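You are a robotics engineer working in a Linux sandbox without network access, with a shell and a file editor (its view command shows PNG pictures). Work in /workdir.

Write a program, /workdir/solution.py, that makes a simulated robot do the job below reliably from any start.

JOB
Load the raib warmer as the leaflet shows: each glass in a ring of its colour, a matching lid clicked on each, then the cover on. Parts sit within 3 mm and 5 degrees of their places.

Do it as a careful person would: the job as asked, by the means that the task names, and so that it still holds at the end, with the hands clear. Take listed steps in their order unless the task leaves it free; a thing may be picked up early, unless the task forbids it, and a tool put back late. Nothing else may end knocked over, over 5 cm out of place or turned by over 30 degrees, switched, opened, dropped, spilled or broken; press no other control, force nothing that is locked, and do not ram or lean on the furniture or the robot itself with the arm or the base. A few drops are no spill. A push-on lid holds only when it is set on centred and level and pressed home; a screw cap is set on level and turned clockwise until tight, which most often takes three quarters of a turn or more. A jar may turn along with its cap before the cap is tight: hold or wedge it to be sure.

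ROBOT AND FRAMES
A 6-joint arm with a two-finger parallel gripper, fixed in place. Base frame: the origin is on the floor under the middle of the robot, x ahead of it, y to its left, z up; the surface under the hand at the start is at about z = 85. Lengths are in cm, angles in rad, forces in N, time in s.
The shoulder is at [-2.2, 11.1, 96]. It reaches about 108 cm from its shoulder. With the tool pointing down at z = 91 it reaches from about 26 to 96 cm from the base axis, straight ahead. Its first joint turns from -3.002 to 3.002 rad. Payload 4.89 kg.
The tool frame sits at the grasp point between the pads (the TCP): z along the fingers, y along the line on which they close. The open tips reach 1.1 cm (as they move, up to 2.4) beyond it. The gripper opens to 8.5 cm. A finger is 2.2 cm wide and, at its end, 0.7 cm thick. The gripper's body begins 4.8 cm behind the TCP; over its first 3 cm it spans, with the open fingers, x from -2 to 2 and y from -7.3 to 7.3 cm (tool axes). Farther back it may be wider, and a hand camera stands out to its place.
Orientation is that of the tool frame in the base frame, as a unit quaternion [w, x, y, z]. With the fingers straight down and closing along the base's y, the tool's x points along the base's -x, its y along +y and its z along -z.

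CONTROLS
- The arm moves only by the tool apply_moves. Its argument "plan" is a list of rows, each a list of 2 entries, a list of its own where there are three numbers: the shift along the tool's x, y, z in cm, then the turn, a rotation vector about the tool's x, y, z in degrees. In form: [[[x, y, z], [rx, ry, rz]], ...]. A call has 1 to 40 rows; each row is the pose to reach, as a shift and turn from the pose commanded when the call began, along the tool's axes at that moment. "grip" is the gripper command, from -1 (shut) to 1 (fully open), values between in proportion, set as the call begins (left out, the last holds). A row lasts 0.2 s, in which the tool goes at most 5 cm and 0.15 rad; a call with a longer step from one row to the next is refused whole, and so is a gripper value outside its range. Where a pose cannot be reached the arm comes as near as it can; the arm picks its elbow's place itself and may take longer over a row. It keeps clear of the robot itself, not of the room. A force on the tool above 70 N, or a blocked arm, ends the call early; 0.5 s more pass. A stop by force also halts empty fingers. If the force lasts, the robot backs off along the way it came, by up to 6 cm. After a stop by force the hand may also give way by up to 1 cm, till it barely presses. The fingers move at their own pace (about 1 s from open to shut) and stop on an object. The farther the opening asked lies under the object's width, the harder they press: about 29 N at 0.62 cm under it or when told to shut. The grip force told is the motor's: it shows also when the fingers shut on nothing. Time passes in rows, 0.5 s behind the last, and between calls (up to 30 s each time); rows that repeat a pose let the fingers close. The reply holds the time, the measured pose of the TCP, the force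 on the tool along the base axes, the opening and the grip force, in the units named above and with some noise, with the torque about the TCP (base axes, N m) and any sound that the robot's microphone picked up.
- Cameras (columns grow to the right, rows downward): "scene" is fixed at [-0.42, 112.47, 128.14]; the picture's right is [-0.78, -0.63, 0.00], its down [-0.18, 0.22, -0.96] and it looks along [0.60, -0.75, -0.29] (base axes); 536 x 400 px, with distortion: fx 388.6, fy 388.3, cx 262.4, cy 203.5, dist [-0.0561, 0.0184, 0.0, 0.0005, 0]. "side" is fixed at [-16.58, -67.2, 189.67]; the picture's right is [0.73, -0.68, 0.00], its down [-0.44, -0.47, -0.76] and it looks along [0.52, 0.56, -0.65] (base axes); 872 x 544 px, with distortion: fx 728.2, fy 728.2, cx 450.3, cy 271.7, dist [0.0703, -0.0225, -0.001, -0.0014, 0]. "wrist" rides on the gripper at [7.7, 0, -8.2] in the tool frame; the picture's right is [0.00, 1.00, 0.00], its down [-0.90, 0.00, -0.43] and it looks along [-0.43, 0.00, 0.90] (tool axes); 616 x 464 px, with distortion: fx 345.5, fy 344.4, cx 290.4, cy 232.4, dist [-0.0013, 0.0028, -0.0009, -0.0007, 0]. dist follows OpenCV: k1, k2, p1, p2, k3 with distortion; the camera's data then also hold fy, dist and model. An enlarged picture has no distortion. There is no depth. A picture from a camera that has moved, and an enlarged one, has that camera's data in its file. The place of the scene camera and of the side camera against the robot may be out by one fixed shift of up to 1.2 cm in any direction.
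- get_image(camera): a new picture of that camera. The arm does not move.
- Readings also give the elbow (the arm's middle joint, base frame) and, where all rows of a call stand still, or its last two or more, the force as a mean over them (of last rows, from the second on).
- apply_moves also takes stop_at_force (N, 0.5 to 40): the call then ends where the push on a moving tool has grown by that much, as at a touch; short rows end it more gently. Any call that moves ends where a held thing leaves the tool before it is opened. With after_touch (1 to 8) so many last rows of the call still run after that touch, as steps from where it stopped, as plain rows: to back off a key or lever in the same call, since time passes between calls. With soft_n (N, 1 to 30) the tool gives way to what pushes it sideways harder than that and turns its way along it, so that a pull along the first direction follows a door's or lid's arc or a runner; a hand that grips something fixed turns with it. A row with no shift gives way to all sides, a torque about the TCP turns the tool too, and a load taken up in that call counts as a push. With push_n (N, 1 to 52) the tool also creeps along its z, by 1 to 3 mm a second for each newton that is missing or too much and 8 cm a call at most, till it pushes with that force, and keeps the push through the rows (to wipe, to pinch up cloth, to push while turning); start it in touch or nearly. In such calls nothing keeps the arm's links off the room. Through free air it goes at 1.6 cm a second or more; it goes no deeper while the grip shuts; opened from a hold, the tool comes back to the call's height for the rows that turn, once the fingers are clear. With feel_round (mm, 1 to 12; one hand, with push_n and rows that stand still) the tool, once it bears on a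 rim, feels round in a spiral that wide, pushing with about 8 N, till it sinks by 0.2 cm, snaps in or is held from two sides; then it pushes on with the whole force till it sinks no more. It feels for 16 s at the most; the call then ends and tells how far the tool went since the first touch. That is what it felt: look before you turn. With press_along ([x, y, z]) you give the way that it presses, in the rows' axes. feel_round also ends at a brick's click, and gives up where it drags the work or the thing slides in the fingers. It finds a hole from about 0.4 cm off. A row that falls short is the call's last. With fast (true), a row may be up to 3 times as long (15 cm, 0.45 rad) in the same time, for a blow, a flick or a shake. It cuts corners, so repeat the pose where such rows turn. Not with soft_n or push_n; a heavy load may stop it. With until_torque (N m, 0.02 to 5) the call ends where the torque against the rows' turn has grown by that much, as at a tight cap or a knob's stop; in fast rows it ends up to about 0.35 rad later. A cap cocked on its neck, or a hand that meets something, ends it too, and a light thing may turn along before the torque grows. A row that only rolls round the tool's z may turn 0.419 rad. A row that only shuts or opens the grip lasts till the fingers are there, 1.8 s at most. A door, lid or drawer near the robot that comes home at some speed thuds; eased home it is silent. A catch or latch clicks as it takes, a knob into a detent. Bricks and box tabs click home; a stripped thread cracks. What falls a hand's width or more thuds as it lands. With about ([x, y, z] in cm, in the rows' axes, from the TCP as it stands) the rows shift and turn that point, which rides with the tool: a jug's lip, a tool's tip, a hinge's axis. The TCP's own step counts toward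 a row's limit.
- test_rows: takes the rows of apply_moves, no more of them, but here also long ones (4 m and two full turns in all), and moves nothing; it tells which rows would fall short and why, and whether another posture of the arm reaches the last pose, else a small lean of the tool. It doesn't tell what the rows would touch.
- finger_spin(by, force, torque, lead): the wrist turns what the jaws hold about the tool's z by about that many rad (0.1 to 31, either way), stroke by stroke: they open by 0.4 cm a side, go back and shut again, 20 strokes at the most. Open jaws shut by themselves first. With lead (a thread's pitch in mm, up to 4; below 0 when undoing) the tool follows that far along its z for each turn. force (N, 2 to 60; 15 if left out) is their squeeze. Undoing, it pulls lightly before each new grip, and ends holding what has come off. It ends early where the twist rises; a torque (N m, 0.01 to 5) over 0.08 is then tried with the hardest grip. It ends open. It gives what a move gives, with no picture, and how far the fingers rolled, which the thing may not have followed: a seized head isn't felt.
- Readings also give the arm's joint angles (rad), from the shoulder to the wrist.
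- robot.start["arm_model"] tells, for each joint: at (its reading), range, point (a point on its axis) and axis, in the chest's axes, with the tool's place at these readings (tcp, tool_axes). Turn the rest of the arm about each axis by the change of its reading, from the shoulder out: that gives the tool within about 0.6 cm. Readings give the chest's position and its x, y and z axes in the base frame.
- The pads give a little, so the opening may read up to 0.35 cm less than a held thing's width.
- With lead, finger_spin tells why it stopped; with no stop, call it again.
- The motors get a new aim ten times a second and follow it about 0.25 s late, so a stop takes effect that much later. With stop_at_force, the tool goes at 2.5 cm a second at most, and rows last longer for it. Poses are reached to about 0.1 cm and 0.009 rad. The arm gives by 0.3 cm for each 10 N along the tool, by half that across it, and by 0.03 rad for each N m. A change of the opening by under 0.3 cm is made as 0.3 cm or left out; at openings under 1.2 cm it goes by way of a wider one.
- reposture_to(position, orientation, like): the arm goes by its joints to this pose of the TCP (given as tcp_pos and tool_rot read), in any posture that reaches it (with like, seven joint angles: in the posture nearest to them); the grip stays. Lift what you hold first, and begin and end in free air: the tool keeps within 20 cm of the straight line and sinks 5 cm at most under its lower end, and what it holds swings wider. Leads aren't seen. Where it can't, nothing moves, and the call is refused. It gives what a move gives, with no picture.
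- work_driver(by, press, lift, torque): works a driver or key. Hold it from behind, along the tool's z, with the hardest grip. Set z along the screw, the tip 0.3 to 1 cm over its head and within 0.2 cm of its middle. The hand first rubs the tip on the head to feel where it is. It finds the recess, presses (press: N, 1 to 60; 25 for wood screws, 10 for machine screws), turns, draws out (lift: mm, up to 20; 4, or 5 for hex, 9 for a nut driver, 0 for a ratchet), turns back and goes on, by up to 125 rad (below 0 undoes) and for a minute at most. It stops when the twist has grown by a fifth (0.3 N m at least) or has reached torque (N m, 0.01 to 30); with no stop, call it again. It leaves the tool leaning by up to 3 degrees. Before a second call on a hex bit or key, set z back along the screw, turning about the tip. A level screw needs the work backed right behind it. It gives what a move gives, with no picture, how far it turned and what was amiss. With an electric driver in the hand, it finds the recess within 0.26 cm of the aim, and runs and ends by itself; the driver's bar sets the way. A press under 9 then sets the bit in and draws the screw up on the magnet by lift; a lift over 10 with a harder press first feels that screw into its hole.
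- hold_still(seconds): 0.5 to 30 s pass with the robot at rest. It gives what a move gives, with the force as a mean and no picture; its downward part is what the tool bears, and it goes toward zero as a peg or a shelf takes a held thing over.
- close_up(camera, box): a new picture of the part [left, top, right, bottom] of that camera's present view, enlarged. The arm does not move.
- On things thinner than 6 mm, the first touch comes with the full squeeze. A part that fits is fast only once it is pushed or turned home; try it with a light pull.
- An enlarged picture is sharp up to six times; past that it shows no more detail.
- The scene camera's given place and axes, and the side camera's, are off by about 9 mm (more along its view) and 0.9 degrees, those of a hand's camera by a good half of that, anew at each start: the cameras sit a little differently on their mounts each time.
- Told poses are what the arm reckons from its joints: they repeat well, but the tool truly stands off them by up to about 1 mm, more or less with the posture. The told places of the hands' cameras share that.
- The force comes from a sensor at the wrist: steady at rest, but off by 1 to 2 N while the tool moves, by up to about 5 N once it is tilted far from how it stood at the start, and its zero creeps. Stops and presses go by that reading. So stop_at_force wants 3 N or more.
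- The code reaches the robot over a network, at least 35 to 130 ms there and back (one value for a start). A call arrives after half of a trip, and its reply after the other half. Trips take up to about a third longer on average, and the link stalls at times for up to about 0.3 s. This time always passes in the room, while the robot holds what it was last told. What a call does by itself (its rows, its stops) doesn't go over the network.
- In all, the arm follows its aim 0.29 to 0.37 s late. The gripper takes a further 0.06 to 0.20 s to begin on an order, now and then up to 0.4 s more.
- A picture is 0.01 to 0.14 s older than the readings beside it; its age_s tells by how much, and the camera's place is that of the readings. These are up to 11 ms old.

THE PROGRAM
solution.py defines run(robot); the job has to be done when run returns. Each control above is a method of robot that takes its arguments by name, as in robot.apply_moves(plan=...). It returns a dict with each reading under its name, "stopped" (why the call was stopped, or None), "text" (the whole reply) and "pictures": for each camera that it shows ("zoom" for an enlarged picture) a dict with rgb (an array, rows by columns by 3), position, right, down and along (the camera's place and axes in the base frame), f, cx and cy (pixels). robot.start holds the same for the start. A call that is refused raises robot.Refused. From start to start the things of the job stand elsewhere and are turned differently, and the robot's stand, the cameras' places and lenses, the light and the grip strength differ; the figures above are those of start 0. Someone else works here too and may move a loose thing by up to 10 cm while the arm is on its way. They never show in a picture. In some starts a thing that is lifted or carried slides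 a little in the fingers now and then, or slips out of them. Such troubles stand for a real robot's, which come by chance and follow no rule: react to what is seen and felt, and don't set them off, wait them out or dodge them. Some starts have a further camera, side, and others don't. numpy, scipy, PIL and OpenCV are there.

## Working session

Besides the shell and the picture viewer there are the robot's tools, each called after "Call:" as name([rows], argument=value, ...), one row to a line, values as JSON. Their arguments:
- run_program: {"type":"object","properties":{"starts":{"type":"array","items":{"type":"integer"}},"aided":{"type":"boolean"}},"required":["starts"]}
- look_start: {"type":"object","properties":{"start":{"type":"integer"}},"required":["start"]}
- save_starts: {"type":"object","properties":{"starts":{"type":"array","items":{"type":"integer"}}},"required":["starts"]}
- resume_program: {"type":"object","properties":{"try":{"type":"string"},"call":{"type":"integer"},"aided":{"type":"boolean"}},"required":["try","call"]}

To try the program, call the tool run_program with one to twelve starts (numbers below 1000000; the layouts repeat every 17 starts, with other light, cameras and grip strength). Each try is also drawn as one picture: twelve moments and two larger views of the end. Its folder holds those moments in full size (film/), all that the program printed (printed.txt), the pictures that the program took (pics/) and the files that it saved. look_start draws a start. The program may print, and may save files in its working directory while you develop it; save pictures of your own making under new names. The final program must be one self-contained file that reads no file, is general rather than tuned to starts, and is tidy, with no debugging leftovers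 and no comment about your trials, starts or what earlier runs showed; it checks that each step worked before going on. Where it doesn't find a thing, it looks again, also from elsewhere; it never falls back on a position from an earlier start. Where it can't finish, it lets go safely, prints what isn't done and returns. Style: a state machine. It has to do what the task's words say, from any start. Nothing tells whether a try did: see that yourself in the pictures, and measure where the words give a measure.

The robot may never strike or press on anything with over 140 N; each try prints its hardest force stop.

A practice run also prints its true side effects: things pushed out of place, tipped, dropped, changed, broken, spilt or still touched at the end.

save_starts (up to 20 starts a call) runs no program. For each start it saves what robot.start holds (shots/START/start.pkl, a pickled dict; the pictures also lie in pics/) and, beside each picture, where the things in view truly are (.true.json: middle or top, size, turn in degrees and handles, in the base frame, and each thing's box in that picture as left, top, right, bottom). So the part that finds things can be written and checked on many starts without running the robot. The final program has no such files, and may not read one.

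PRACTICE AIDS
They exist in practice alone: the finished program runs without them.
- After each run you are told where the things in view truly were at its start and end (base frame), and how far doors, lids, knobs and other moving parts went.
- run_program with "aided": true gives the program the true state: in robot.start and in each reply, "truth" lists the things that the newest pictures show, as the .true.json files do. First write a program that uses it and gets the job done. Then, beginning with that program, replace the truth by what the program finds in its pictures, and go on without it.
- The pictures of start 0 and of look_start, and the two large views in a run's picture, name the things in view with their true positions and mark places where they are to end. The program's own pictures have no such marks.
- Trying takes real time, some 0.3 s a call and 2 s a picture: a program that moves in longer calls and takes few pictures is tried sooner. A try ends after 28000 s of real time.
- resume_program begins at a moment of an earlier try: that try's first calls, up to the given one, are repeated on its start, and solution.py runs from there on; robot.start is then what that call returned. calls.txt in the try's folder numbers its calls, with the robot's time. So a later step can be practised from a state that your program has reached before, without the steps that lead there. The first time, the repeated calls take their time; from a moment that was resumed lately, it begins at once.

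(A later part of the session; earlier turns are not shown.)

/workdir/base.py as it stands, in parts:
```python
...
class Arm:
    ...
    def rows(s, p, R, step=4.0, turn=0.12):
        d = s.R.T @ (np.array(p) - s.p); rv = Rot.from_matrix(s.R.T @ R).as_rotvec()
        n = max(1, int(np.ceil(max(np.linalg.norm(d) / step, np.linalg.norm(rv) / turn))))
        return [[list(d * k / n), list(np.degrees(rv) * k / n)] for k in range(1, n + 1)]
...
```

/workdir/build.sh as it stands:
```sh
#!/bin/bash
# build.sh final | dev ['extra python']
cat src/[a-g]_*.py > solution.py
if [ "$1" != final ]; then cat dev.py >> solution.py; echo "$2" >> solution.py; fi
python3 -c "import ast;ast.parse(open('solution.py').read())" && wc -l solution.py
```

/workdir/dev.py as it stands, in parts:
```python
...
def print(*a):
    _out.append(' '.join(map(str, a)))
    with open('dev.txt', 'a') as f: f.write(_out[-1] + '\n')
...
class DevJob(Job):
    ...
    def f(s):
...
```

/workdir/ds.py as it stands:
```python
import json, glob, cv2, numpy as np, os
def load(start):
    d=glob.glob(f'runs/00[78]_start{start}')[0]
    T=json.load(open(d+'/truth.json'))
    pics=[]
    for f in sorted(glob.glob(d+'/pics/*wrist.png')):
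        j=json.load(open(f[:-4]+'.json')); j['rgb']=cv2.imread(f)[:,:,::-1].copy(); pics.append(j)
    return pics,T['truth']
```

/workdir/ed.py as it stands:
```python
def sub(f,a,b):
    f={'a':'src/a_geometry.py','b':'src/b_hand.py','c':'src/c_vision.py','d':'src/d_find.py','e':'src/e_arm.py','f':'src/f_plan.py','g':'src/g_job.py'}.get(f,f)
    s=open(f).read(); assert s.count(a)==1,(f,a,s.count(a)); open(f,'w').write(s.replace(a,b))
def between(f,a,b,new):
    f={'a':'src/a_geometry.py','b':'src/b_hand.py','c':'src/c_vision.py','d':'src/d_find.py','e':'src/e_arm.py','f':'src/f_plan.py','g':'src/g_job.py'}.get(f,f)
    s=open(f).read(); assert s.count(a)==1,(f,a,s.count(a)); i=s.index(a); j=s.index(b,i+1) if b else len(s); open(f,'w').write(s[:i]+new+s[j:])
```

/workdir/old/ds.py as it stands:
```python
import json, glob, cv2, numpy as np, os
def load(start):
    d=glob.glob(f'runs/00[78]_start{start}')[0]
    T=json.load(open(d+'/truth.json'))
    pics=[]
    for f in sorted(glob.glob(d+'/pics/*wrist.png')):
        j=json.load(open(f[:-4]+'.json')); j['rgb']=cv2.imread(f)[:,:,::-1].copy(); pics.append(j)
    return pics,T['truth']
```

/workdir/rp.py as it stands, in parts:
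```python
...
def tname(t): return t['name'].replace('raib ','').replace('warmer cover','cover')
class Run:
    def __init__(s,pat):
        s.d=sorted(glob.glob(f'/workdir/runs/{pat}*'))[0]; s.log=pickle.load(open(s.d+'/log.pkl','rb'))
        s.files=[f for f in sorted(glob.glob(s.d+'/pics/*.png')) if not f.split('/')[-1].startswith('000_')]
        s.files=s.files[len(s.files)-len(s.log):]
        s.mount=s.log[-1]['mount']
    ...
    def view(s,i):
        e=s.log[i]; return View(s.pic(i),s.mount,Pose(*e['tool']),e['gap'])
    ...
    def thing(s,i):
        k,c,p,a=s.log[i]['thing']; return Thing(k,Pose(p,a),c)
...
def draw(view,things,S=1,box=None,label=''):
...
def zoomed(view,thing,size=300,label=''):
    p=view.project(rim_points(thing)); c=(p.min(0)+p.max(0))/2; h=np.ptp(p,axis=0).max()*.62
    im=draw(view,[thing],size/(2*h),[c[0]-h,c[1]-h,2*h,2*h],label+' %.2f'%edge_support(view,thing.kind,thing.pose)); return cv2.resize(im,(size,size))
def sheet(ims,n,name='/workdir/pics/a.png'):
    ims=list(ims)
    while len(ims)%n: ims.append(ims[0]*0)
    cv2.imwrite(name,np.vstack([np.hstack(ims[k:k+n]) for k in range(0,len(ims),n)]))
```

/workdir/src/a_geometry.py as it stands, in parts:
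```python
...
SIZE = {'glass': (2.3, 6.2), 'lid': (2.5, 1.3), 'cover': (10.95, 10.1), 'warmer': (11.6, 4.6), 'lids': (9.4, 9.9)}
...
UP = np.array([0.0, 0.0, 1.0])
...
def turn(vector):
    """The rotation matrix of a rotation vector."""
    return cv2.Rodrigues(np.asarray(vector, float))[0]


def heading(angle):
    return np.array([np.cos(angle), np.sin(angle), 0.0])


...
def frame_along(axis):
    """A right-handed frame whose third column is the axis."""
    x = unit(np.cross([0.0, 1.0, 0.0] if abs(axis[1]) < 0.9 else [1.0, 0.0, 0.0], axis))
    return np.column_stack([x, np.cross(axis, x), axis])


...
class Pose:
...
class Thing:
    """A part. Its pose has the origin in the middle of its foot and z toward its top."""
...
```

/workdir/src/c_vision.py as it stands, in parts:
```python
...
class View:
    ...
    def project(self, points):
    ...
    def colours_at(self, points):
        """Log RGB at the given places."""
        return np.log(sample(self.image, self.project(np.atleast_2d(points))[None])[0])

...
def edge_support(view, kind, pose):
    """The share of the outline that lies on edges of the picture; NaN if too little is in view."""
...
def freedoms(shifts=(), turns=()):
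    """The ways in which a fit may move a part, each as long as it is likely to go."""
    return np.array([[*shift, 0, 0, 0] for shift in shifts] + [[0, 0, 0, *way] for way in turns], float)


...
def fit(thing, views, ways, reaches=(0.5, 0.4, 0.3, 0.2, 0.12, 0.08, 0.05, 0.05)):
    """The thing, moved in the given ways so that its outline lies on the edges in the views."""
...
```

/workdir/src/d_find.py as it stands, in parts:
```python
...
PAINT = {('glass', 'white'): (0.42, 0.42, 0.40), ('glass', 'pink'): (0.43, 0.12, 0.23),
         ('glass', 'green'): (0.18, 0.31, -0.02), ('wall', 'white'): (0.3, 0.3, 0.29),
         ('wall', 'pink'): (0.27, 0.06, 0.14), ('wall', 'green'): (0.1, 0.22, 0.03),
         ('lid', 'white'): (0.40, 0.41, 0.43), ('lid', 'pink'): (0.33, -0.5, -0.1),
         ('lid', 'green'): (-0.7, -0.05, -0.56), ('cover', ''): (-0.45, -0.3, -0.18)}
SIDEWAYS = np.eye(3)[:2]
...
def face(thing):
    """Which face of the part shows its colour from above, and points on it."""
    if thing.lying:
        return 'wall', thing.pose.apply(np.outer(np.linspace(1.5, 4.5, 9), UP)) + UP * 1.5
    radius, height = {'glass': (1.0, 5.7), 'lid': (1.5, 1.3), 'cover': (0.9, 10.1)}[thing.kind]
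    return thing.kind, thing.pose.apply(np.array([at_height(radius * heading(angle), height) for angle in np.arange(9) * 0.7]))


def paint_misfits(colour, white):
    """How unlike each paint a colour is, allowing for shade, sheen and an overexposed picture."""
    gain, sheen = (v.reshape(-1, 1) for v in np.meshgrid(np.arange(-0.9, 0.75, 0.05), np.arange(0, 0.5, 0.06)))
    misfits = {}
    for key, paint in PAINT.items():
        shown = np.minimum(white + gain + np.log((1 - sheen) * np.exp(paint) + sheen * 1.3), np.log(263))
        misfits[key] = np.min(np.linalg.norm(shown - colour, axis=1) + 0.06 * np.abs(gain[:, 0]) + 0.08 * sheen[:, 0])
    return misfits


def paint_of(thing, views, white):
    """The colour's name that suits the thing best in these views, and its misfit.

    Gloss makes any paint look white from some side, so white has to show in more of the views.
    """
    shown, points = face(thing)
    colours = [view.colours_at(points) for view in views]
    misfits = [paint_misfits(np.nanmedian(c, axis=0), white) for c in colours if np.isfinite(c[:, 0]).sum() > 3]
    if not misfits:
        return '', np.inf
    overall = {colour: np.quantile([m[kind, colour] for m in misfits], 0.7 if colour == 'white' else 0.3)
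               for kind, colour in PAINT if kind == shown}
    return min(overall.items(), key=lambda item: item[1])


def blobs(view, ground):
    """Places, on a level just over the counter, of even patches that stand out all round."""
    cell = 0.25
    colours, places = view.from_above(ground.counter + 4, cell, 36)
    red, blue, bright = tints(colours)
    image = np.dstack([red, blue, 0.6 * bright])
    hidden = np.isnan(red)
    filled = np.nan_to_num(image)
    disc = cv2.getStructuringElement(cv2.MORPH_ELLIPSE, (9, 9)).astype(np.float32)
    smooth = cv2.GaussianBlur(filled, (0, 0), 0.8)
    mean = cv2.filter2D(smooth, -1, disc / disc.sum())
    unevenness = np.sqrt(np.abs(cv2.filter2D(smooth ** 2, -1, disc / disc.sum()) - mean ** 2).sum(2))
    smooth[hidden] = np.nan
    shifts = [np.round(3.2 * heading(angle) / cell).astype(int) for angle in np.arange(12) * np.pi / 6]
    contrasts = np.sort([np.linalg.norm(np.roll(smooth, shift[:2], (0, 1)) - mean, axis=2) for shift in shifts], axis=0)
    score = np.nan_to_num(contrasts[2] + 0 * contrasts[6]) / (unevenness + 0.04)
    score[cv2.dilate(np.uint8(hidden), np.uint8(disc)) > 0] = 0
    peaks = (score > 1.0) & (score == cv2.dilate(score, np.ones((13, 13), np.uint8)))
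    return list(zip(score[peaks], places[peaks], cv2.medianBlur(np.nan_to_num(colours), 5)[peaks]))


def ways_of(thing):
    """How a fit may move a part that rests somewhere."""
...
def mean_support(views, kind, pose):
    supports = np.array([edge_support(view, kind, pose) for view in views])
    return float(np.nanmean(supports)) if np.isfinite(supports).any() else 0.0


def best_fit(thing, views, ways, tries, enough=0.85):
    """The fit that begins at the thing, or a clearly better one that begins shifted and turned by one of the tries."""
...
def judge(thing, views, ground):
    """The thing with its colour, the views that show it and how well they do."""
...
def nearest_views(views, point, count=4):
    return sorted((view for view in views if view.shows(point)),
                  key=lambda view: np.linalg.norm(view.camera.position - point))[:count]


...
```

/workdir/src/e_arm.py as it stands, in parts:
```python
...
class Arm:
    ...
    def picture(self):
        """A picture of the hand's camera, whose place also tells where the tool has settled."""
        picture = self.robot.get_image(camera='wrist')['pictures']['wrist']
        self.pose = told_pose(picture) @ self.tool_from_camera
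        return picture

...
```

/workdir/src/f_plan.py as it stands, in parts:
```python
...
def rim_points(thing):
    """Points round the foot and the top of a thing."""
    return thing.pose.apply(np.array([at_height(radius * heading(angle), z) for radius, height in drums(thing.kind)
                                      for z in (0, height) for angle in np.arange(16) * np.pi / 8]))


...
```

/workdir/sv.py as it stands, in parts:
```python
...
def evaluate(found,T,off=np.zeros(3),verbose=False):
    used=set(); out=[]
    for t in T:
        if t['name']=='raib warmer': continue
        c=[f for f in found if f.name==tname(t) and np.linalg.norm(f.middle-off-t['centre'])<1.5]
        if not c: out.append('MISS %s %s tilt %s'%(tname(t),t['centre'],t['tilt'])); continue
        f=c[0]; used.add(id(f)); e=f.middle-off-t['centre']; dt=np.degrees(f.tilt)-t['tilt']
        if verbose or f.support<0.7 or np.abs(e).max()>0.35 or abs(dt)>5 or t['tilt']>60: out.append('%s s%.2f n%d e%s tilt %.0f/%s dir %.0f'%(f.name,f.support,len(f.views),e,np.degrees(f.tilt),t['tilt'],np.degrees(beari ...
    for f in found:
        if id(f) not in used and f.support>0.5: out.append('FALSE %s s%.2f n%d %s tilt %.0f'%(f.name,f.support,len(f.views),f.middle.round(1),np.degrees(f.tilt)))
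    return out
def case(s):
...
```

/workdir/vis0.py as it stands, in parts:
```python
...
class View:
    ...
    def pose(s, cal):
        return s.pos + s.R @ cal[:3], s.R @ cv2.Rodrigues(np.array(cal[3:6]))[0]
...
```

```bash
cd /workdir && ls runs | wc -l && ls runs | tr '\n' ' ' && cat > t42.py <<'E'
"""dataset of face colours of true things in the surveys"""
from sv import *
import os
D=[]
names=[d.split('/')[-1] for d in sorted(glob.glob('runs/*')) if os.path.exists(d+'/log.pkl') and int(d.split('/')[-1][:3])>=9]
part=int(sys.argv[1])
for s in (list(range(17))+names)[part::2]:
    try: V,g,W,T=case(s)
    except Exception as e: print(s,'skip',repr(e)[:60]); continue
    w=[t for t in T if t['name']=='raib warmer']
    if not w: continue
    off=W.pose.position-np.r_[w[0]['centre'][:2],86.2]
    for t in T:
        n=tname(t); kind=n.split()[-1]
        if kind not in('lid','glass') or t['tilt']>60: continue
        h=SIZE[kind][1]; c=np.array(t['centre'])+off
        axes=[UP] if t['tilt']<4 else [turn(np.radians(t['tilt'])*heading(a))@UP for a in np.arange(8)*np.pi/4]
        near=nearest_views(V,c)
        if not near: continue
        fits=[]
        for a in axes:
            th=Thing(kind,Pose(c-a*h/2,frame_along(a))); th=fit(th,near,ways_of(th) if t['tilt']>=4 else freedoms(SIDEWAYS),(0.3,0.2,0.1,0.05)); fits.append((mean_support(near,kind,th.pose),th))
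        th=max(fits,key=lambda f:f[0])[1]
        j=judge(th,near,g)
        cs=[v.colours_at(face(th)[1]) for v in j.views]
        D.append(dict(run=s,name=n,tilt=t['tilt'],white=g.white,cols=[np.nanmedian(c,axis=0) for c in cs if np.isfinite(c[:,0]).sum()>3]))
pickle.dump(D,open('paint%d.pkl'%part,'wb')); print(len(D))
E
(python3 t42.py 0 > o1.txt & python3 t42.py 1 > o2.txt; wait); cat o1.txt o2.txt
```

```text
57
002_start10 004_start10 005_start10 006_start10 007_start100 007_start101 007_start102 007_start103 007_start104 007_start105 007_start106 007_start107 007_start108 008_start109 008_start110 008_start111 008_start112 008_start113 008_start114 008_start115 008_start116 009_start100 010_start100 011_start100 012_start100 013_start100 014_start101 014_start104 014_start108 014_start111 014_start116 015_start111 016_start111 017_start121 017_start122 017_start123 017_start124 017_start125 017_start126 017_start127 017_start129 017_start130 017_start131 017_start132 017_start133 018_start138 018_start139 018_start140 018_start141 018_start142 018_start143 018_start145 018_start146 018_start147 018_start149 018_start150 018_start151 0 skip IndexError('list index out of range')
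2 skip IndexError('list index out of range')
4 skip IndexError('list index out of range')
6 skip IndexError('list index out of range')
8 skip IndexError('list index out of range')
10 skip IndexError('list index out of range')
12 skip IndexError('list index out of range')
14 skip IndexError('list index out of range')
16 skip IndexError('list index out of range')
016_start111 skip IndexError('list index out of range')
227
1 skip IndexError('list index out of range')
3 skip IndexError('list index out of range')
5 skip IndexError('list index out of range')
7 skip IndexError('list index out of range')
9 skip IndexError('list index out of range')
11 skip IndexError('list index out of range')
13 skip IndexError('list index out of range')
15 skip IndexError('list index out of range')
015_start111 skip ValueError('need at least one array to concatenate')
227
```

```bash
cd /workdir && sed -i 's/list(range(17))+names/list(range(100,117))+names/' t42.py && (python3 t42.py 0 > o1.txt & python3 t42.py 1 > o2.txt; wait); cat o1.txt o2.txt; cat > t43.py <<'E'
from rp import *
D=pickle.load(open('paint0.pkl','rb'))+pickle.load(open('paint1.pkl','rb'))
def misf(colour,white,top):
    gain, sheen = (v.reshape(-1, 1) for v in np.meshgrid(np.arange(-0.9, top, 0.05), np.arange(0, 0.5, 0.06)))
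    out={}
    for key, paint in PAINT.items():
        shown = np.minimum(white + gain + np.log((1 - sheen) * np.exp(paint) + sheen * 1.3), np.log(263))
        out[key] = np.min(np.linalg.norm(shown - colour, axis=1) + 0.06 * np.abs(gain[:, 0]) + 0.08 * sheen[:, 0])
    return out
for label,rule in (('old',lambda d:(0.35,0)),('new',lambda d:(0.75,0.2)),('mix',lambda d:(0.75,0.2) if d['tilt']>8 and 'lid' in d['name'] else (0.35,0)),('mix2',lambda d:(0.75,0.0) if d['tilt']>8 and 'lid' in d['name'] else (0.35,0))):
    print('==',label); rows=[]
    for d in D:
        if not d['cols']: continue
        col,kind=d['name'].split(); top,b=rule(d)
        M=[misf(c,d['white'],top) for c in d['cols']]
        o={c:np.quantile([m[kind,c] for m in M],0.5+b if c=='white' else 0.5-b) for c in ('white','pink','green')}
        margin=min(v for c,v in o.items() if c!=col)-o[col]
        if margin<0.03 or o[col]>0.11: rows.append('%s %s tilt %s n%d own %.3f margin %.3f'%(d['run'],d['name'],d['tilt'],len(M),o[col],margin))
    print('\n'.join(rows))
E
python3 t43.py
```

```text
016_start111 skip IndexError('list index out of range')
344
015_start111 skip ValueError('need at least one array to concatenate')
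333
== old
017_start131 white glass tilt 0 n4 own 0.011 margin 0.014
018_start141 white glass tilt 0 n4 own 0.012 margin 0.012
018_start143 white lid tilt 0 n4 own 0.117 margin 0.328
018_start143 pink lid tilt 0 n4 own 0.115 margin 0.338
018_start149 white glass tilt 0 n4 own 0.009 margin 0.014
111 white glass tilt 0 n4 own 0.011 margin 0.010
014_start111 white glass tilt 0 n4 own 0.011 margin 0.018
017_start123 white glass tilt 0 n4 own 0.088 margin 0.025
017_start123 pink glass tilt 0 n4 own 0.104 margin 0.024
017_start123 white lid tilt 0 n4 own 0.135 margin 0.110
017_start123 pink lid tilt 24 n4 own 0.126 margin 0.164
018_start138 white lid tilt 0 n4 own 0.117 margin 0.326
018_start138 pink lid tilt 0 n4 own 0.112 margin 0.322
018_start138 green lid tilt 26 n4 own 0.248 margin 0.123
018_start147 green lid tilt 21 n4 own 0.152 margin 0.404
== new
112 white glass tilt 0 n4 own 0.021 margin 0.021
014_start101 white glass tilt 0 n4 own 0.043 margin 0.029
017_start122 white lid tilt 0 n4 own 0.066 margin 0.030
017_start124 white glass tilt 0 n4 own 0.012 margin 0.026
017_start126 white glass tilt 0 n4 own 0.036 margin -0.018
017_start129 white glass tilt 0 n4 own 0.034 margin -0.002
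017_start131 white glass tilt 0 n4 own 0.017 margin 0.001
017_start131 white lid tilt 0 n4 own 0.073 margin -0.015
017_start133 white glass tilt 0 n4 own 0.083 margin 0.001
018_start139 white glass tilt 0 n4 own 0.069 margin 0.021
018_start141 white glass tilt 0 n4 own 0.012 margin 0.011
018_start143 white lid tilt 0 n4 own 0.135 margin 0.023
018_start143 pink lid tilt 0 n4 own 0.111 margin 0.389
018_start149 white glass tilt 0 n4 own 0.010 margin 0.008
103 white glass tilt 0 n4 own 0.042 margin -0.014
105 white glass tilt 0 n4 own 0.034 margin 0.007
111 white glass tilt 0 n4 own 0.011 margin 0.009
014_start111 white glass tilt 0 n4 own 0.014 margin 0.009
017_start123 white glass tilt 0 n4 own 0.104 margin -0.014
017_start123 white lid tilt 0 n4 own 0.141 margin 0.008
017_start123 pink lid tilt 24 n4 own 0.119 margin 0.176
017_start125 white glass tilt 0 n4 own 0.026 margin 0.026
017_start127 white glass tilt 0 n4 own 0.064 margin -0.026
018_start138 white lid tilt 0 n4 own 0.140 margin 0.015
018_start138 green lid tilt 26 n4 own 0.182 margin 0.259
018_start140 white glass tilt 0 n4 own 0.019 margin 0.027
018_start145 white glass tilt 0 n4 own 0.042 margin 0.005
018_start147 green lid tilt 21 n4 own 0.143 margin 0.420
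== mix
017_start131 white glass tilt 0 n4 own 0.011 margin 0.014
018_start141 white glass tilt 0 n4 own 0.012 margin 0.012
018_start143 white lid tilt 0 n4 own 0.117 margin 0.328
018_start143 pink lid tilt 0 n4 own 0.115 margin 0.338
018_start149 white glass tilt 0 n4 own 0.009 margin 0.014
111 white glass tilt 0 n4 own 0.011 margin 0.010
014_start111 white glass tilt 0 n4 own 0.011 margin 0.018
017_start123 white glass tilt 0 n4 own 0.088 margin 0.025
017_start123 pink glass tilt 0 n4 own 0.104 margin 0.024
017_start123 white lid tilt 0 n4 own 0.135 margin 0.110
017_start123 pink lid tilt 24 n4 own 0.119 margin 0.176
018_start138 white lid tilt 0 n4 own 0.117 margin 0.326
018_start138 pink lid tilt 0 n4 own 0.112 margin 0.322
018_start138 green lid tilt 26 n4 own 0.182 margin 0.259
018_start147 green lid tilt 21 n4 own 0.143 margin 0.420
== mix2
017_start131 white glass tilt 0 n4 own 0.011 margin 0.014
018_start141 white glass tilt 0 n4 own 0.012 margin 0.012
018_start143 white lid tilt 0 n4 own 0.117 margin 0.328
018_start143 pink lid tilt 0 n4 own 0.115 margin 0.338
018_start149 white glass tilt 0 n4 own 0.009 margin 0.014
111 white glass tilt 0 n4 own 0.011 margin 0.010
014_start111 white glass tilt 0 n4 own 0.011 margin 0.018
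017_start123 white glass tilt 0 n4 own 0.088 margin 0.025
017_start123 pink glass tilt 0 n4 own 0.104 margin 0.024
017_start123 white lid tilt 0 n4 own 0.135 margin 0.110
017_start123 pink lid tilt 24 n4 own 0.126 margin 0.164
018_start138 white lid tilt 0 n4 own 0.117 margin 0.326
018_start138 pink lid tilt 0 n4 own 0.112 margin 0.322
018_start138 green lid tilt 26 n4 own 0.191 margin 0.180
018_start147 green lid tilt 21 n4 own 0.152 margin 0.404
```

```bash
cd /workdir && cat > e5.py <<'E'
from ed import *
sub('d','''def paint_misfits(colour, white):
    """How unlike each paint a colour is, allowing for shade, sheen and an overexposed picture."""
    gain, sheen = (v.reshape(-1, 1) for v in np.meshgrid(np.arange(-0.9, 0.75, 0.05), np.arange(0, 0.5, 0.06)))
''','''def paint_misfits(colour, white, brightest=0.75):
    """How unlike each paint a colour is, allowing for shade, sheen and an overexposed picture."""
    gain, sheen = (v.reshape(-1, 1) for v in np.meshgrid(np.arange(-0.9, brightest, 0.05), np.arange(0, 0.5, 0.06)))
''')
between('d','def paint_of(','def blobs(','''def paint_of(thing, views, white):
    """The colour's name that suits the thing best in these views, and its misfit.

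    A leaning lid may face the light and look white from some side, so white has to show in more of its views.
    """
    shown, points = face(thing)
    brightest, bias = (0.75, 0.2) if shown == 'lid' and abs(np.sin(thing.tilt)) > 0.14 else (0.35, 0.0)
    colours = [view.colours_at(points) for view in views]
    misfits = [paint_misfits(np.nanmedian(c, axis=0), white, brightest) for c in colours if np.isfinite(c[:, 0]).sum() > 3]
    if not misfits:
        return '', np.inf
    overall = {colour: np.quantile([m[kind, colour] for m in misfits], 0.5 + (bias if colour == 'white' else -bias))
               for kind, colour in PAINT if kind == shown}
    return min(overall.items(), key=lambda item: item[1])


''')
E
python3 e5.py
(python3 sv.py 017_start121 017_start122 017_start123 017_start124 017_start125 017_start126 017_start127 017_start129 017_start130 017_start131 017_start132 017_start133 > o1.txt & python3 sv.py 018_start138 018_start139 018_start140 018_start141 018_start142 018_start143 018_start145 018_start146 018_start147 018_start149 018_start150 018_start151 > o2.txt; wait); cat o1.txt o2.txt
```

```text
017_start121 t 7.6
     green glass s0.85 n4 e[ 0.16 -0.1  -0.23] tilt 89/90 dir -2
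017_start122 t 5.8
017_start123 t 22.7
     white lid s0.68 n4 e[-0.01 -0.03  0.05] tilt 0/0 dir 0
017_start124 t 11.7
     cover s0.69 n4 e[ 0.03 -0.09  0.05] tilt 0/0 dir 0
017_start125 t 12.7
     pink glass s0.71 n2 e[ 0.05  0.12 -0.03] tilt 90/90 dir 0
     green glass s0.78 n4 e[-0.11  0.04 -0.13] tilt 88/90 dir -179
017_start126 t 57.4
     white glass s0.69 n4 e[-0.01  0.    0.  ] tilt 0/0 dir 0
     pink glass s0.81 n4 e[ 0.05 -0.03 -0.14] tilt 89/90 dir 0
     cover s0.69 n4 e[-0.03  0.03  0.05] tilt 0/0 dir 0
017_start127 t 8.5
     green glass s0.83 n4 e[-0.08 -0.03 -0.16] tilt 88/90 dir -177
017_start129 t 8.4
     green glass s0.75 n4 e[-0.13 -0.02 -0.17] tilt 88/90 dir 179
017_start130 t 6.8
017_start131 t 10.2
     pink glass s0.85 n4 e[ 0.13 -0.08 -0.16] tilt 88/90 dir -2
017_start132 t 11.3
     cover s0.70 n4 e[-0.06 -0.05  0.05] tilt 0/0 dir 0
017_start133 t 13.7
     pink glass s0.78 n2 e[ 0.11  0.08 -0.38] tilt 90/90 dir -179
     pink glass s0.72 n4 e[-0.06  0.06 -0.16] tilt 89/90 dir 176
018_start138 t 20.8
     green glass s0.84 n4 e[ 0.07 -0.04 -0.17] tilt 89/90 dir -1
     white lid s0.66 n3 e[-0.02 -0.02  0.05] tilt 0/0 dir 0
     green lid s0.63 n4 e[ 0.08 -0.08 -0.15] tilt 27/26 dir 91
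018_start139 t 9.3
018_start140 t 7.1
018_start141 t 18.9
     cover s0.69 n2 e[ 0.07 -0.12 -0.25] tilt 1/0 dir -15
018_start142 t 15.1
     pink glass s0.74 n2 e[-0.12  0.11 -0.26] tilt 95/90 dir 179
     green glass s0.81 n4 e[ 0.08  0.04 -0.06] tilt 88/90 dir 2
018_start143 t 9.2
     pink glass s0.74 n4 e[-0.14 -0.03 -0.22] tilt 89/90 dir -179
     green lid s0.76 n2 e[ 0.13  0.06 -0.44] tilt 18/20 dir 168
018_start145 t 9.1
018_start146 t 12.8
     green glass s0.77 n4 e[-0.24  0.05 -0.09] tilt 89/90 dir 177
     cover s0.69 n3 e[ 0.01 -0.02  0.05] tilt 0/0 dir 0
018_start147 t 6.1
018_start149 t 10.3
018_start150 t 11.6
     pink glass s0.76 n2 e[ 0.03  0.09 -0.35] tilt 89/90 dir 179
     pink glass s0.84 n4 e[ 0.17 -0.01 -0.26] tilt 89/90 dir -3
018_start151 t 6.5
```

```bash
cd /workdir && cp -r src src_bak3 && grep -n "\[346\]" -B12 -A6 runs/017_start129/dev.txt | cut -c1-150 | head -50; ./build.sh dev "RESUME=('017_start129',346,'choose')"
```

```text
196-   there True s0.97 moved [-0.03 -0.05 -0.  ] err [-0.03 -0.26  0.08] tilt 0/0
197-grip [329] 0.2s gap 4.95 lean 0 pitch 0 roll -118
198-   hold s0.89 change [-0.03 -0.   -0.06] 1.0 err [-0.06 -0.34  0.12] tilt 1/1
199-   warmer True s0.93 moved [-0.08  0.01  0.  ] err [-0.03 -0.13  0.04] tilt 0/0
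200-aim [335] 0.2s goal [63.24 24.78 94.84] glass err [-0.06 -0.22  0.04] tilt 0/0
201-   ~ 339 [63.29 24.78 97.3 ] F [0.1, -0.3, 0.3] gap 4.95 ['stopped in row 10:']
202-set_in [337] 0.0s 
203-   ~ 340 [63.33 24.82 97.15] F [-0.5, -1.6, 1.1] gap 4.95 ['heard: snap', 'stopped in row 11:']
204-press_held [339] 0.0s 
205-   inspect s0.90 off [-0.01  0.01  0.06] err [-0.03 -0.15  0.05] tilt 1/0
206-check [344] 0.0s 
207-   there True s0.95 moved [ 0.04 -0.06  0.  ] err [-0.03 -0.11  0.09] tilt 0/180
208:approach [346] 0.2s pink lid [34.47 24.59 85.69] err [-0.03 -0.11  0.09] tilt 180/180
209-study [348] 0.5s pink lid [34.45 24.65 85.69] err [-0.05 -0.05  0.09] tilt 180/180
210-   there True s0.70 moved [-0.05 -0.03  0.  ] err [-0.09 -0.08  0.09] tilt 180/180
211-approach [356] 0.2s pink lid [34.41 24.62 85.69] err [-0.09 -0.08  0.09] tilt 180/180
212-   ~ 362 [34.38 25.68 87.35] F [-0.1, 1.5, 0.4] gap 6.33 []
213-   there True s0.81 moved [ 0.01 -0.04  0.01] err [-0.08 -0.12  0.1 ] tilt 180/180
214-grip [359] 0.2s gap 5.0 lean 55 pitch 125 roll -31
1709 solution.py
```

Call:
resume_program(try="017_start129", call=346, aided=true)

```text
start 129: the program ran to its end; ended at 1188 s after 235 calls; force stops 0; side effects: none; picture: runs/019_start129/film.png
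truly, at the start (base frame, cm): raib warmer middle [69.2, 21.5, 88.5], turned -90.0 degrees; white raib glass middle [70.5, 5.4, 89.3], turned -34.0 degrees; pink raib glass middle [77.4, 4.0, 89.3], turned -90.0 degrees; green raib glass middle [77.4, -4.0, 89.3], turned -90.0 degrees; pink raib glass middle [69.2, -4.0, 89.3], turned -90.0 degrees; green raib glass middle [69.2, -12.0, 89.3], turned -90.0 degrees; pink raib glass middle [77.4, -12.0, 89.3], turned -90.0 degrees; green raib glass middle [87.5, -19.7, 87.3], turned -93.0 degrees; warmer cover middle [69.2, 47.0, 91.2], turned -90.0 degrees; white lid middle [61.1, 70.4, 86.3], turned -164.0 degrees; pink lid middle [72.7, 74.6, 85.6], turned -116.0 degrees; green lid middle [74.8, 62.5, 86.8], turned 74.0 degrees; pink lid middle [56.7, -12.3, 86.7], turned 40.0 degrees; green lid middle [59.9, 3.9, 86.8], turned -99.0 degrees; pink lid middle [70.5, -19.0, 86.8], turned 153.0 degrees; green lid middle [55.2, -20.8, 86.3], turned 166.0 degrees
truly, at the end (base frame, cm): raib warmer middle [69.2, 21.5, 88.5], turned -90.0 degrees; white raib glass middle [69.2, 21.4, 92.5], turned -33.0 degrees; pink raib glass middle [69.3, 14.5, 92.5], turned -61.0 degrees; green raib glass middle [69.1, 28.4, 92.5], turned 180.0 degrees; pink raib glass middle [63.2, 25.0, 92.5], turned -94.0 degrees; green raib glass middle [63.2, 17.9, 92.5], turned -90.0 degrees; pink raib glass middle [75.2, 24.9, 92.5], turned -91.0 degrees; green raib glass middle [75.2, 18.0, 92.5], turned 160.0 degrees; warmer cover middle [69.2, 47.0, 91.2], turned -90.0 degrees; white lid middle [69.2, 21.4, 95.5], turned 178.0 degrees; pink lid middle [46.3, 16.7, 85.6], turned -166.0 degrees; green lid middle [74.8, 62.5, 86.8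], turned 74.0 degrees; pink lid middle [56.6, -12.3, 86.7], turned 40.0 degrees; green lid middle [59.9, 3.9, 86.8], turned -99.0 degrees; pink lid middle [63.2, 25.0, 95.5], turned 158.0 degrees; green lid middle [55.2, -20.8, 86.3], turned 166.0 degrees
END done 9 calls 581 clock 1188.2 troubles 8
```

```bash
cd /workdir && cat runs/019_start129/dev.txt | cut -c1-170 | head -150
```

```text
   there True s0.93 moved [ 0.03 -0.11  0.  ] err [-0.04 -0.16  0.09] tilt 0/180
approach [347] 0.1s pink lid [34.46 24.54 85.69] err [-0.04 -0.16  0.09] tilt 180/180
study [349] 0.4s pink lid [34.45 24.64 85.69] err [-0.05 -0.06  0.09] tilt 180/180
   there True s0.98 moved [ 0.07 -0.1   0.01] err [ 0.02 -0.15  0.09] tilt 180/180
approach [357] 0.2s pink lid [34.52 24.55 85.69] err [ 0.02 -0.15  0.09] tilt 180/180
   ~ 362 [34.66 24.07 87.5 ] F [1.6, -1.9, -1.6] gap 6.33 []
   there True s0.95 moved [ 0.04 -0.19 -0.01] err [ 0.06 -0.34  0.08] tilt 180/180
grip [359] 0.2s gap 5.05 lean 40 pitch 140 roll -123
aim [365] 0.1s 
   hold s0.91 change [-0.02 -0.    0.07] 0.6 err [-0.03  0.13  0.34] tilt 66/67
   ~ 370 [44.07 22.48 90.14] F [0.9, 1.6, -0.7] gap 5.0 []
park [365] 4.4s tilt 65 lean 75
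relocate [373] 0.7s 
      pink lid s0.91 [42.16 15.72 85.69] tilt 0
      green lid s0.96 [74.68 62.38 86.89] tilt 0
      green lid s0.95 [59.85  3.8  86.89] tilt 0
      green lid s0.92 [ 55.23 -20.9   86.23] tilt 14
      pink lid s0.91 [ 56.68 -12.34  86.5 ] tilt 23
      cover s0.75 [69.14 46.87 91.29] tilt 0
   there True s0.95 moved [ 0.02 -0.06  0.  ] err [-0.02 -0.14  0.09] tilt 0/180
approach [381] 0.1s pink lid [42.18 15.66 85.69] err [-0.02 -0.14  0.09] tilt 180/180
study [383] 0.5s pink lid [42.17 15.71 85.69] err [-0.03 -0.09  0.09] tilt 180/180
   there True s0.99 moved [ 0.04 -0.12  0.  ] err [ 0.01 -0.21  0.09] tilt 180/180
approach [391] 0.2s pink lid [42.21 15.59 85.69] err [ 0.01 -0.21  0.09] tilt 180/180
   ~ 396 [42.19 14.99 87.49] F [1.1, -2.4, -1.5] gap 6.33 []
   there True s0.75 moved [ 0.03 -0.22 -0.02] err [ 0.03 -0.43  0.07] tilt 180/180
grip [393] 0.2s gap 5.0 lean 40 pitch 140 roll -118
aim [399] 0.0s 
   hold s0.92 change [-0.03  0.    0.05] 1.0 err [-0.03  0.19  0.34] tilt 59/60
   ~ 404 [44.1  22.48 90.01] F [0.7, 1.7, -0.6] gap 5.0 []
park [399] 3.6s tilt 60 lean 79
relocate [407] 1.0s 
      pink lid s0.89 [42.91 16.77 85.69] tilt 0
      green lid s0.96 [74.68 62.38 86.89] tilt 0
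      green lid s0.95 [59.85  3.8  86.89] tilt 0
      green lid s0.92 [ 55.23 -20.9   86.23] tilt 14
      pink lid s0.91 [ 56.68 -12.34  86.5 ] tilt 23
      cover s0.75 [69.14 46.87 91.29] tilt 0
   there True s0.95 moved [ 0.01 -0.06  0.  ] err [ 0.02 -0.19  0.09] tilt 0/180
approach [415] 0.1s pink lid [42.92 16.71 85.69] err [ 0.02 -0.19  0.09] tilt 180/180
study [417] 0.4s pink lid [42.93 16.78 85.69] err [ 0.03 -0.12  0.09] tilt 180/180
   there True s0.97 moved [ 0.03 -0.13  0.  ] err [ 0.06 -0.25  0.09] tilt 180/180
approach [425] 0.2s pink lid [42.96 16.65 85.69] err [ 0.06 -0.25  0.09] tilt 180/180
   ~ 430 [43.01 16.1  87.52] F [1.1, -2.2, -1.6] gap 6.28 []
   there True s0.74 moved [-0.01 -0.21 -0.02] err [ 0.05 -0.46  0.07] tilt 180/180
grip [427] 0.2s gap 4.95 lean 40 pitch 140 roll -115
aim [433] 0.0s 
   hold s0.92 change [-0.05 -0.    0.05] 0.9 err [-0.01  0.13  0.29] tilt 64/65
   ~ 438 [44.06 22.45 89.94] F [1.1, 2.2, -0.8] gap 4.95 []
park [433] 4.2s tilt 60 lean 79
relocate [441] 0.9s 
      pink lid s0.90 [41.12 16.44 85.69] tilt 0
      green lid s0.96 [74.68 62.38 86.89] tilt 0
      green lid s0.95 [59.85  3.8  86.89] tilt 0
      green lid s0.92 [ 55.23 -20.9   86.23] tilt 14
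      pink lid s0.91 [ 56.68 -12.34  86.5 ] tilt 23
      cover s0.75 [69.14 46.87 91.29] tilt 0
   there True s0.95 moved [ 0.   -0.05  0.  ] err [ 0.02 -0.11  0.09] tilt 0/180
approach [449] 0.1s pink lid [41.12 16.39 85.69] err [ 0.02 -0.11  0.09] tilt 0/180
   ~ 454 [41.11 16.39 87.35] F [0.3, -0.5, -0.8] gap 6.33 []
   there True s0.98 moved [ 0.   -0.05  0.01] err [ 0.02 -0.17  0.1 ] tilt 0/180
grip [451] 0.1s gap 5.0 lean 0 pitch 0 roll -75
   hold s0.89 change [-0.05 -0.   -0.13] 0.5 err [-0.12 -0.34  0.23] tilt 1/180
aim [457] 0.2s goal [69.2  14.35 94.84] glass err [-0.   -0.15  0.04] tilt 0/0
   ~ 461 [69.26 14.38 97.96] F [0.5, -0.4, -0.3] gap 5.05 ['stopped in row 5: ']
   ~ 462 [69.32 14.46 98.02] F [-1.8, 1.6, 6.6] gap 4.95 ['the tool went since the first touch: [0.08, 0.07, 0.01]']
TROUBLE in set_in call 462 it bears on the rim
pink lid: it bears on the rim
recover [462] 0.0s 
   hold s0.73 change [-0.02 -0.    0.  ] 0.7 err [-0.23 -0.26  0.24] tilt 1/180
aim [463] 0.2s goal [69.18 14.34 94.84] glass err [-0.02 -0.16  0.04] tilt 0/0
   ~ 467 [69.19 14.36 98.01] F [0.2, -0.5, 0.3] gap 4.85 ['stopped in row 5: ']
   ~ 468 [69.26 14.43 97.99] F [-1.9, 1.1, 7.0] gap 4.92 ['the tool went since the first touch: [0.07, 0.07, -0.02]']
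TROUBLE in set_in call 468 it bears on the rim
pink lid: it bears on the rim
recover [468] 0.0s 
   hold s0.80 change [-0.03  0.    0.05] 0.1 err [-0.22 -0.22  0.15] tilt 0/179
   ~ 473 [43.01 21.24 87.44] F [0.0, -0.7, -0.1] gap 4.85 ['stopped in row 7: ']
park [469] 0.4s tilt 0 lean 1
   warmer True s0.66 moved [0.   0.01 0.  ] err [-0.02 -0.12  0.04] tilt 0/0
survey [476] 2.6s 
      pink lid s0.94 [ 56.64 -12.36  86.53] tilt 24
      green lid s0.94 [74.73 62.4  86.89] tilt 0
      pink lid s0.94 [43.14 21.39 85.69] tilt 0
      green lid s0.93 [59.86  3.79 86.89] tilt 0
      green lid s0.80 [ 55.11 -20.87  85.69] tilt 0
      cover s0.77 [69.17 46.85 91.29] tilt 0
   there True s0.97 moved [-0.05 -0.04  0.  ] err [-0.11 -0.15  0.09] tilt 0/180
approach [500] 0.1s pink lid [43.09 21.35 85.69] err [-0.11 -0.15  0.09] tilt 180/180
study [502] 0.3s pink lid [43.14 21.37 85.69] err [-0.06 -0.13  0.09] tilt 180/180
   there True s1.00 moved [ 0.05 -0.12  0.  ] err [-0.01 -0.24  0.09] tilt 180/180
approach [510] 0.1s pink lid [43.19 21.26 85.69] err [-0.01 -0.24  0.09] tilt 180/180
   ~ 515 [43.13 20.77 87.6 ] F [1.2, -2.4, -1.3] gap 6.33 []
   there True s0.73 moved [-0.   -0.26 -0.02] err [-0.01 -0.5   0.07] tilt 180/180
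grip [512] 0.1s gap 4.92 lean 40 pitch 140 roll -107
aim [518] 0.0s 
   hold s0.85 change [-0.03  0.    0.03] 0.6 err [0.02 0.22 0.41] tilt 66/67
   ~ 523 [44.06 22.54 90.04] F [1.5, 1.4, -1.0] gap 4.92 []
park [518] 3.8s tilt 65 lean 76
TROUBLE in relocate call 526 it is not where it was seen
pink lid: it is not where it was seen
recover [526] 0.0s 
   warmer True s0.63 moved [-0.04  0.    0.  ] err [-0.06 -0.12  0.04] tilt 0/0
survey [528] 3.2s 
      green lid s0.94 [ 55.19 -20.93  86.27] tilt 15
      green lid s0.94 [74.65 62.37 86.89] tilt 0
      green lid s0.93 [59.82  3.78 86.89] tilt 0
      pink lid s0.88 [39.99 14.52 85.69] tilt 0
      pink lid s0.78 [ 56.67 -12.35  86.68] tilt 6
      cover s0.74 [69.12 46.86 91.29] tilt 0
   there True s0.90 moved [0.02 0.04 0.  ] err [ 0.01 -0.14  0.09] tilt 0/180
approach [553] 0.2s pink lid [40.01 14.56 85.69] err [ 0.01 -0.14  0.09] tilt 180/180
study [555] 0.5s pink lid [40.03 14.55 85.69] err [ 0.03 -0.15  0.09] tilt 180/180
   there True s0.99 moved [ 0.05 -0.12  0.01] err [ 0.08 -0.27  0.09] tilt 180/180
approach [562] 0.2s pink lid [40.08 14.43 85.69] err [ 0.08 -0.27  0.09] tilt 180/180
   ~ 567 [40.2  13.9  87.51] F [1.5, -1.6, -1.4] gap 6.33 []
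   there True s0.84 moved [ 0.04 -0.21 -0.02] err [ 0.12 -0.48  0.07] tilt 180/180
grip [564] 0.2s gap 5.0 lean 40 pitch 140 roll -131
aim [570] 0.0s 
TROUBLE in park call 570 it cannot be taken so that it fits its place
pink lid: it cannot be taken so that it fits its place
recover [570] 0.0s 
TROUBLE in park call 571 it cannot be taken so that it fits its place
pink lid: it cannot be taken so that it fits its place
recover [571] 0.0s 
aim [572] 0.0s 
TROUBLE in park call 572 it cannot be taken so that it fits its place
pink lid: it cannot be taken so that it fits its place
recover [572] 0.0s 
TROUBLE in park call 572 it cannot be taken so that it fits its place
pink lid: it cannot be taken so that it fits its place
recover [572] 0.0s 
aim [572] 0.0s 
TROUBLE in park call 572 it cannot be taken so that it fits its place
pink lid: it cannot be taken so that it fits its place
   hold s0.92 change [-0.04 -0.    0.04] 1.0 err [-0.13  0.07  0.32] tilt 64/65
   ~ 577 [43.41 22.52 89.93] F [0.2, 1.5, 0.5] gap 5.0 []
withdraw [580] 0.0s 
give_up [572] 4.6s 
Not done: the pink lid is not in its place.
Not done: the pink lid is not in its place.
Not done: the green lid is not in its place.
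Not done: the green lid is not in its place.
Not done: the green lid is not in its place.
Not done: the cover is not in its place.
END done 9 calls 581 clock 1188.2
```

View /workdir/runs/019_start129/film.png

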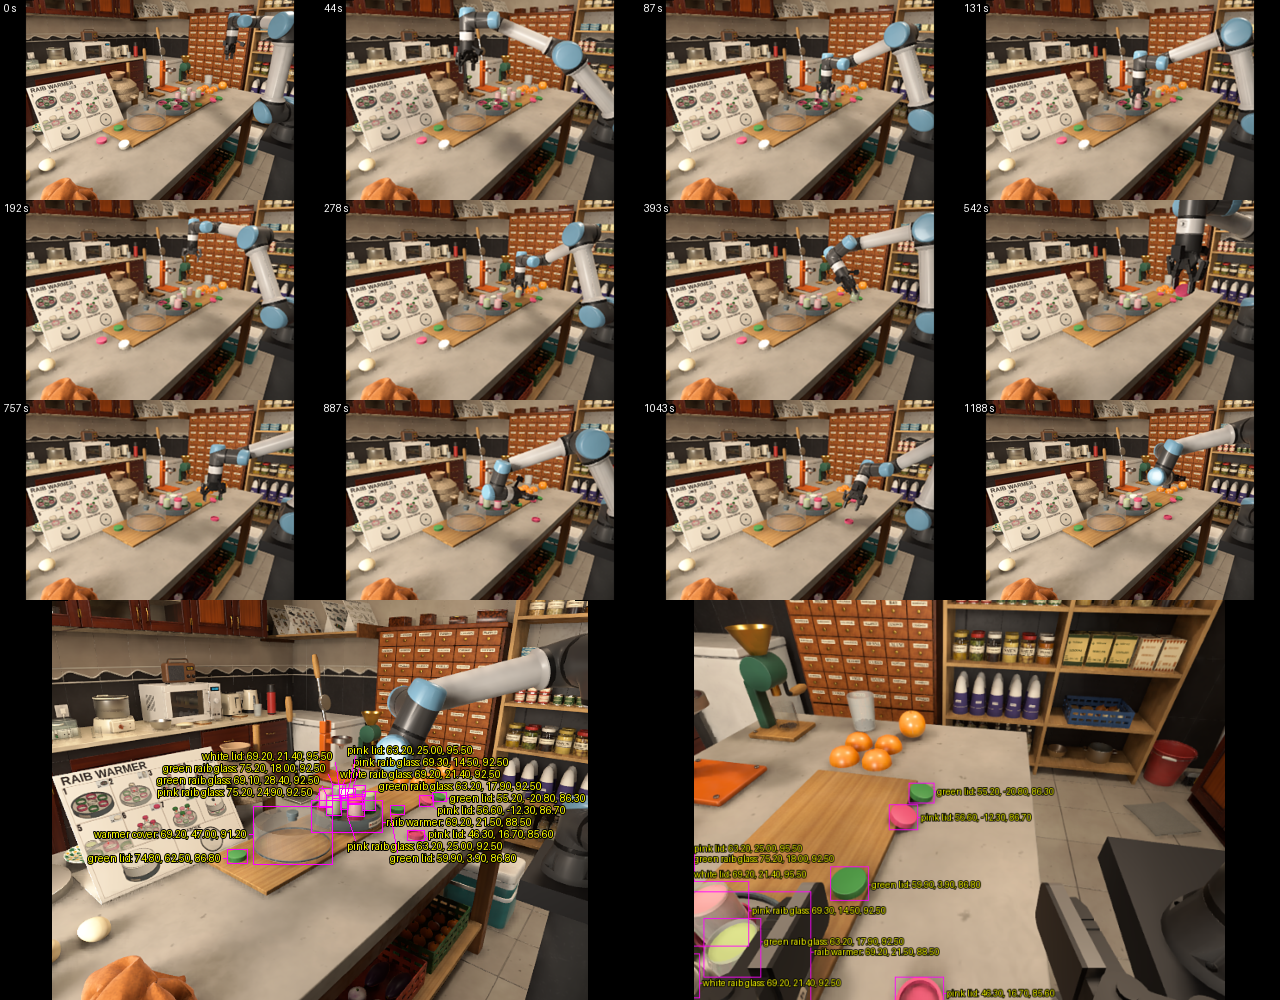

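```bash
cd /workdir && cat > t44.py <<'E'
from rp import *
r=Run('019_start129')
ims=[]
for i,e in enumerate(r.log):
    if e['state'] in('approach','aim','grip') and e['thing'] and e['thing'][0]=='lid':
        v=r.view(i); t=r.thing(i)
        if e['hold'] is not None:
            t=replace(t,pose=Pose(*e['tool'])@Pose(*e['hold']))
        t=best_fit(t,[v],freedoms([*SIDEWAYS*0.5,UP*0.02]),freedoms(SIDEWAYS*0.3))
        h=edge_support(v,'hollow',t.pose)
        print(i,e['n'],e['state'],'tilt %.0f'%np.degrees(t.tilt),'lid %.2f hollow %.2f'%(t.support,h))
        if e['state']!='grip' and t.tilt<1:
            im=zoomed(v,t,300,'%d %s h%.2f'%(e['n'],e['state'],h)); ims.append(im)
            p=v.project(rim_points(t)); c=(p.min(0)+p.max(0))/2; hh=np.ptp(p,axis=0).max()*.62
            ims.append(cv2.resize(draw(v,[replace(t,kind='hollow')],300/(2*hh),[c[0]-hh,c[1]-hh,2*hh,2*hh]),(300,300)))
sheet(ims,4)
E
python3 t44.py
```

```text
0 349 approach tilt 0 lid 0.93 hollow 0.75
4 359 approach tilt 180 lid 0.98 hollow 0.97
5 363 grip tilt 180 lid 0.95 hollow 0.97
10 383 approach tilt 0 lid 0.95 hollow 0.66
14 393 approach tilt 180 lid 0.99 hollow 1.00
15 397 grip tilt 180 lid 0.75 hollow 1.00
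20 417 approach tilt 0 lid 0.95 hollow 0.69
24 427 approach tilt 180 lid 0.97 hollow 1.00
25 431 grip tilt 180 lid 0.74 hollow 1.00
30 451 approach tilt 0 lid 0.95 hollow 0.53
31 455 grip tilt 0 lid 0.98 hollow 0.84
32 459 aim tilt 0 lid 0.95 hollow 0.77
33 465 aim tilt 0 lid 0.98 hollow 0.95
47 502 approach tilt 0 lid 0.97 hollow 0.72
51 512 approach tilt 180 lid 1.00 hollow 1.00
52 516 grip tilt 180 lid 0.73 hollow 1.00
66 555 approach tilt 0 lid 0.90 hollow 0.69
70 564 approach tilt 180 lid 0.99 hollow 1.00
71 568 grip tilt 180 lid 0.84 hollow 1.00
```

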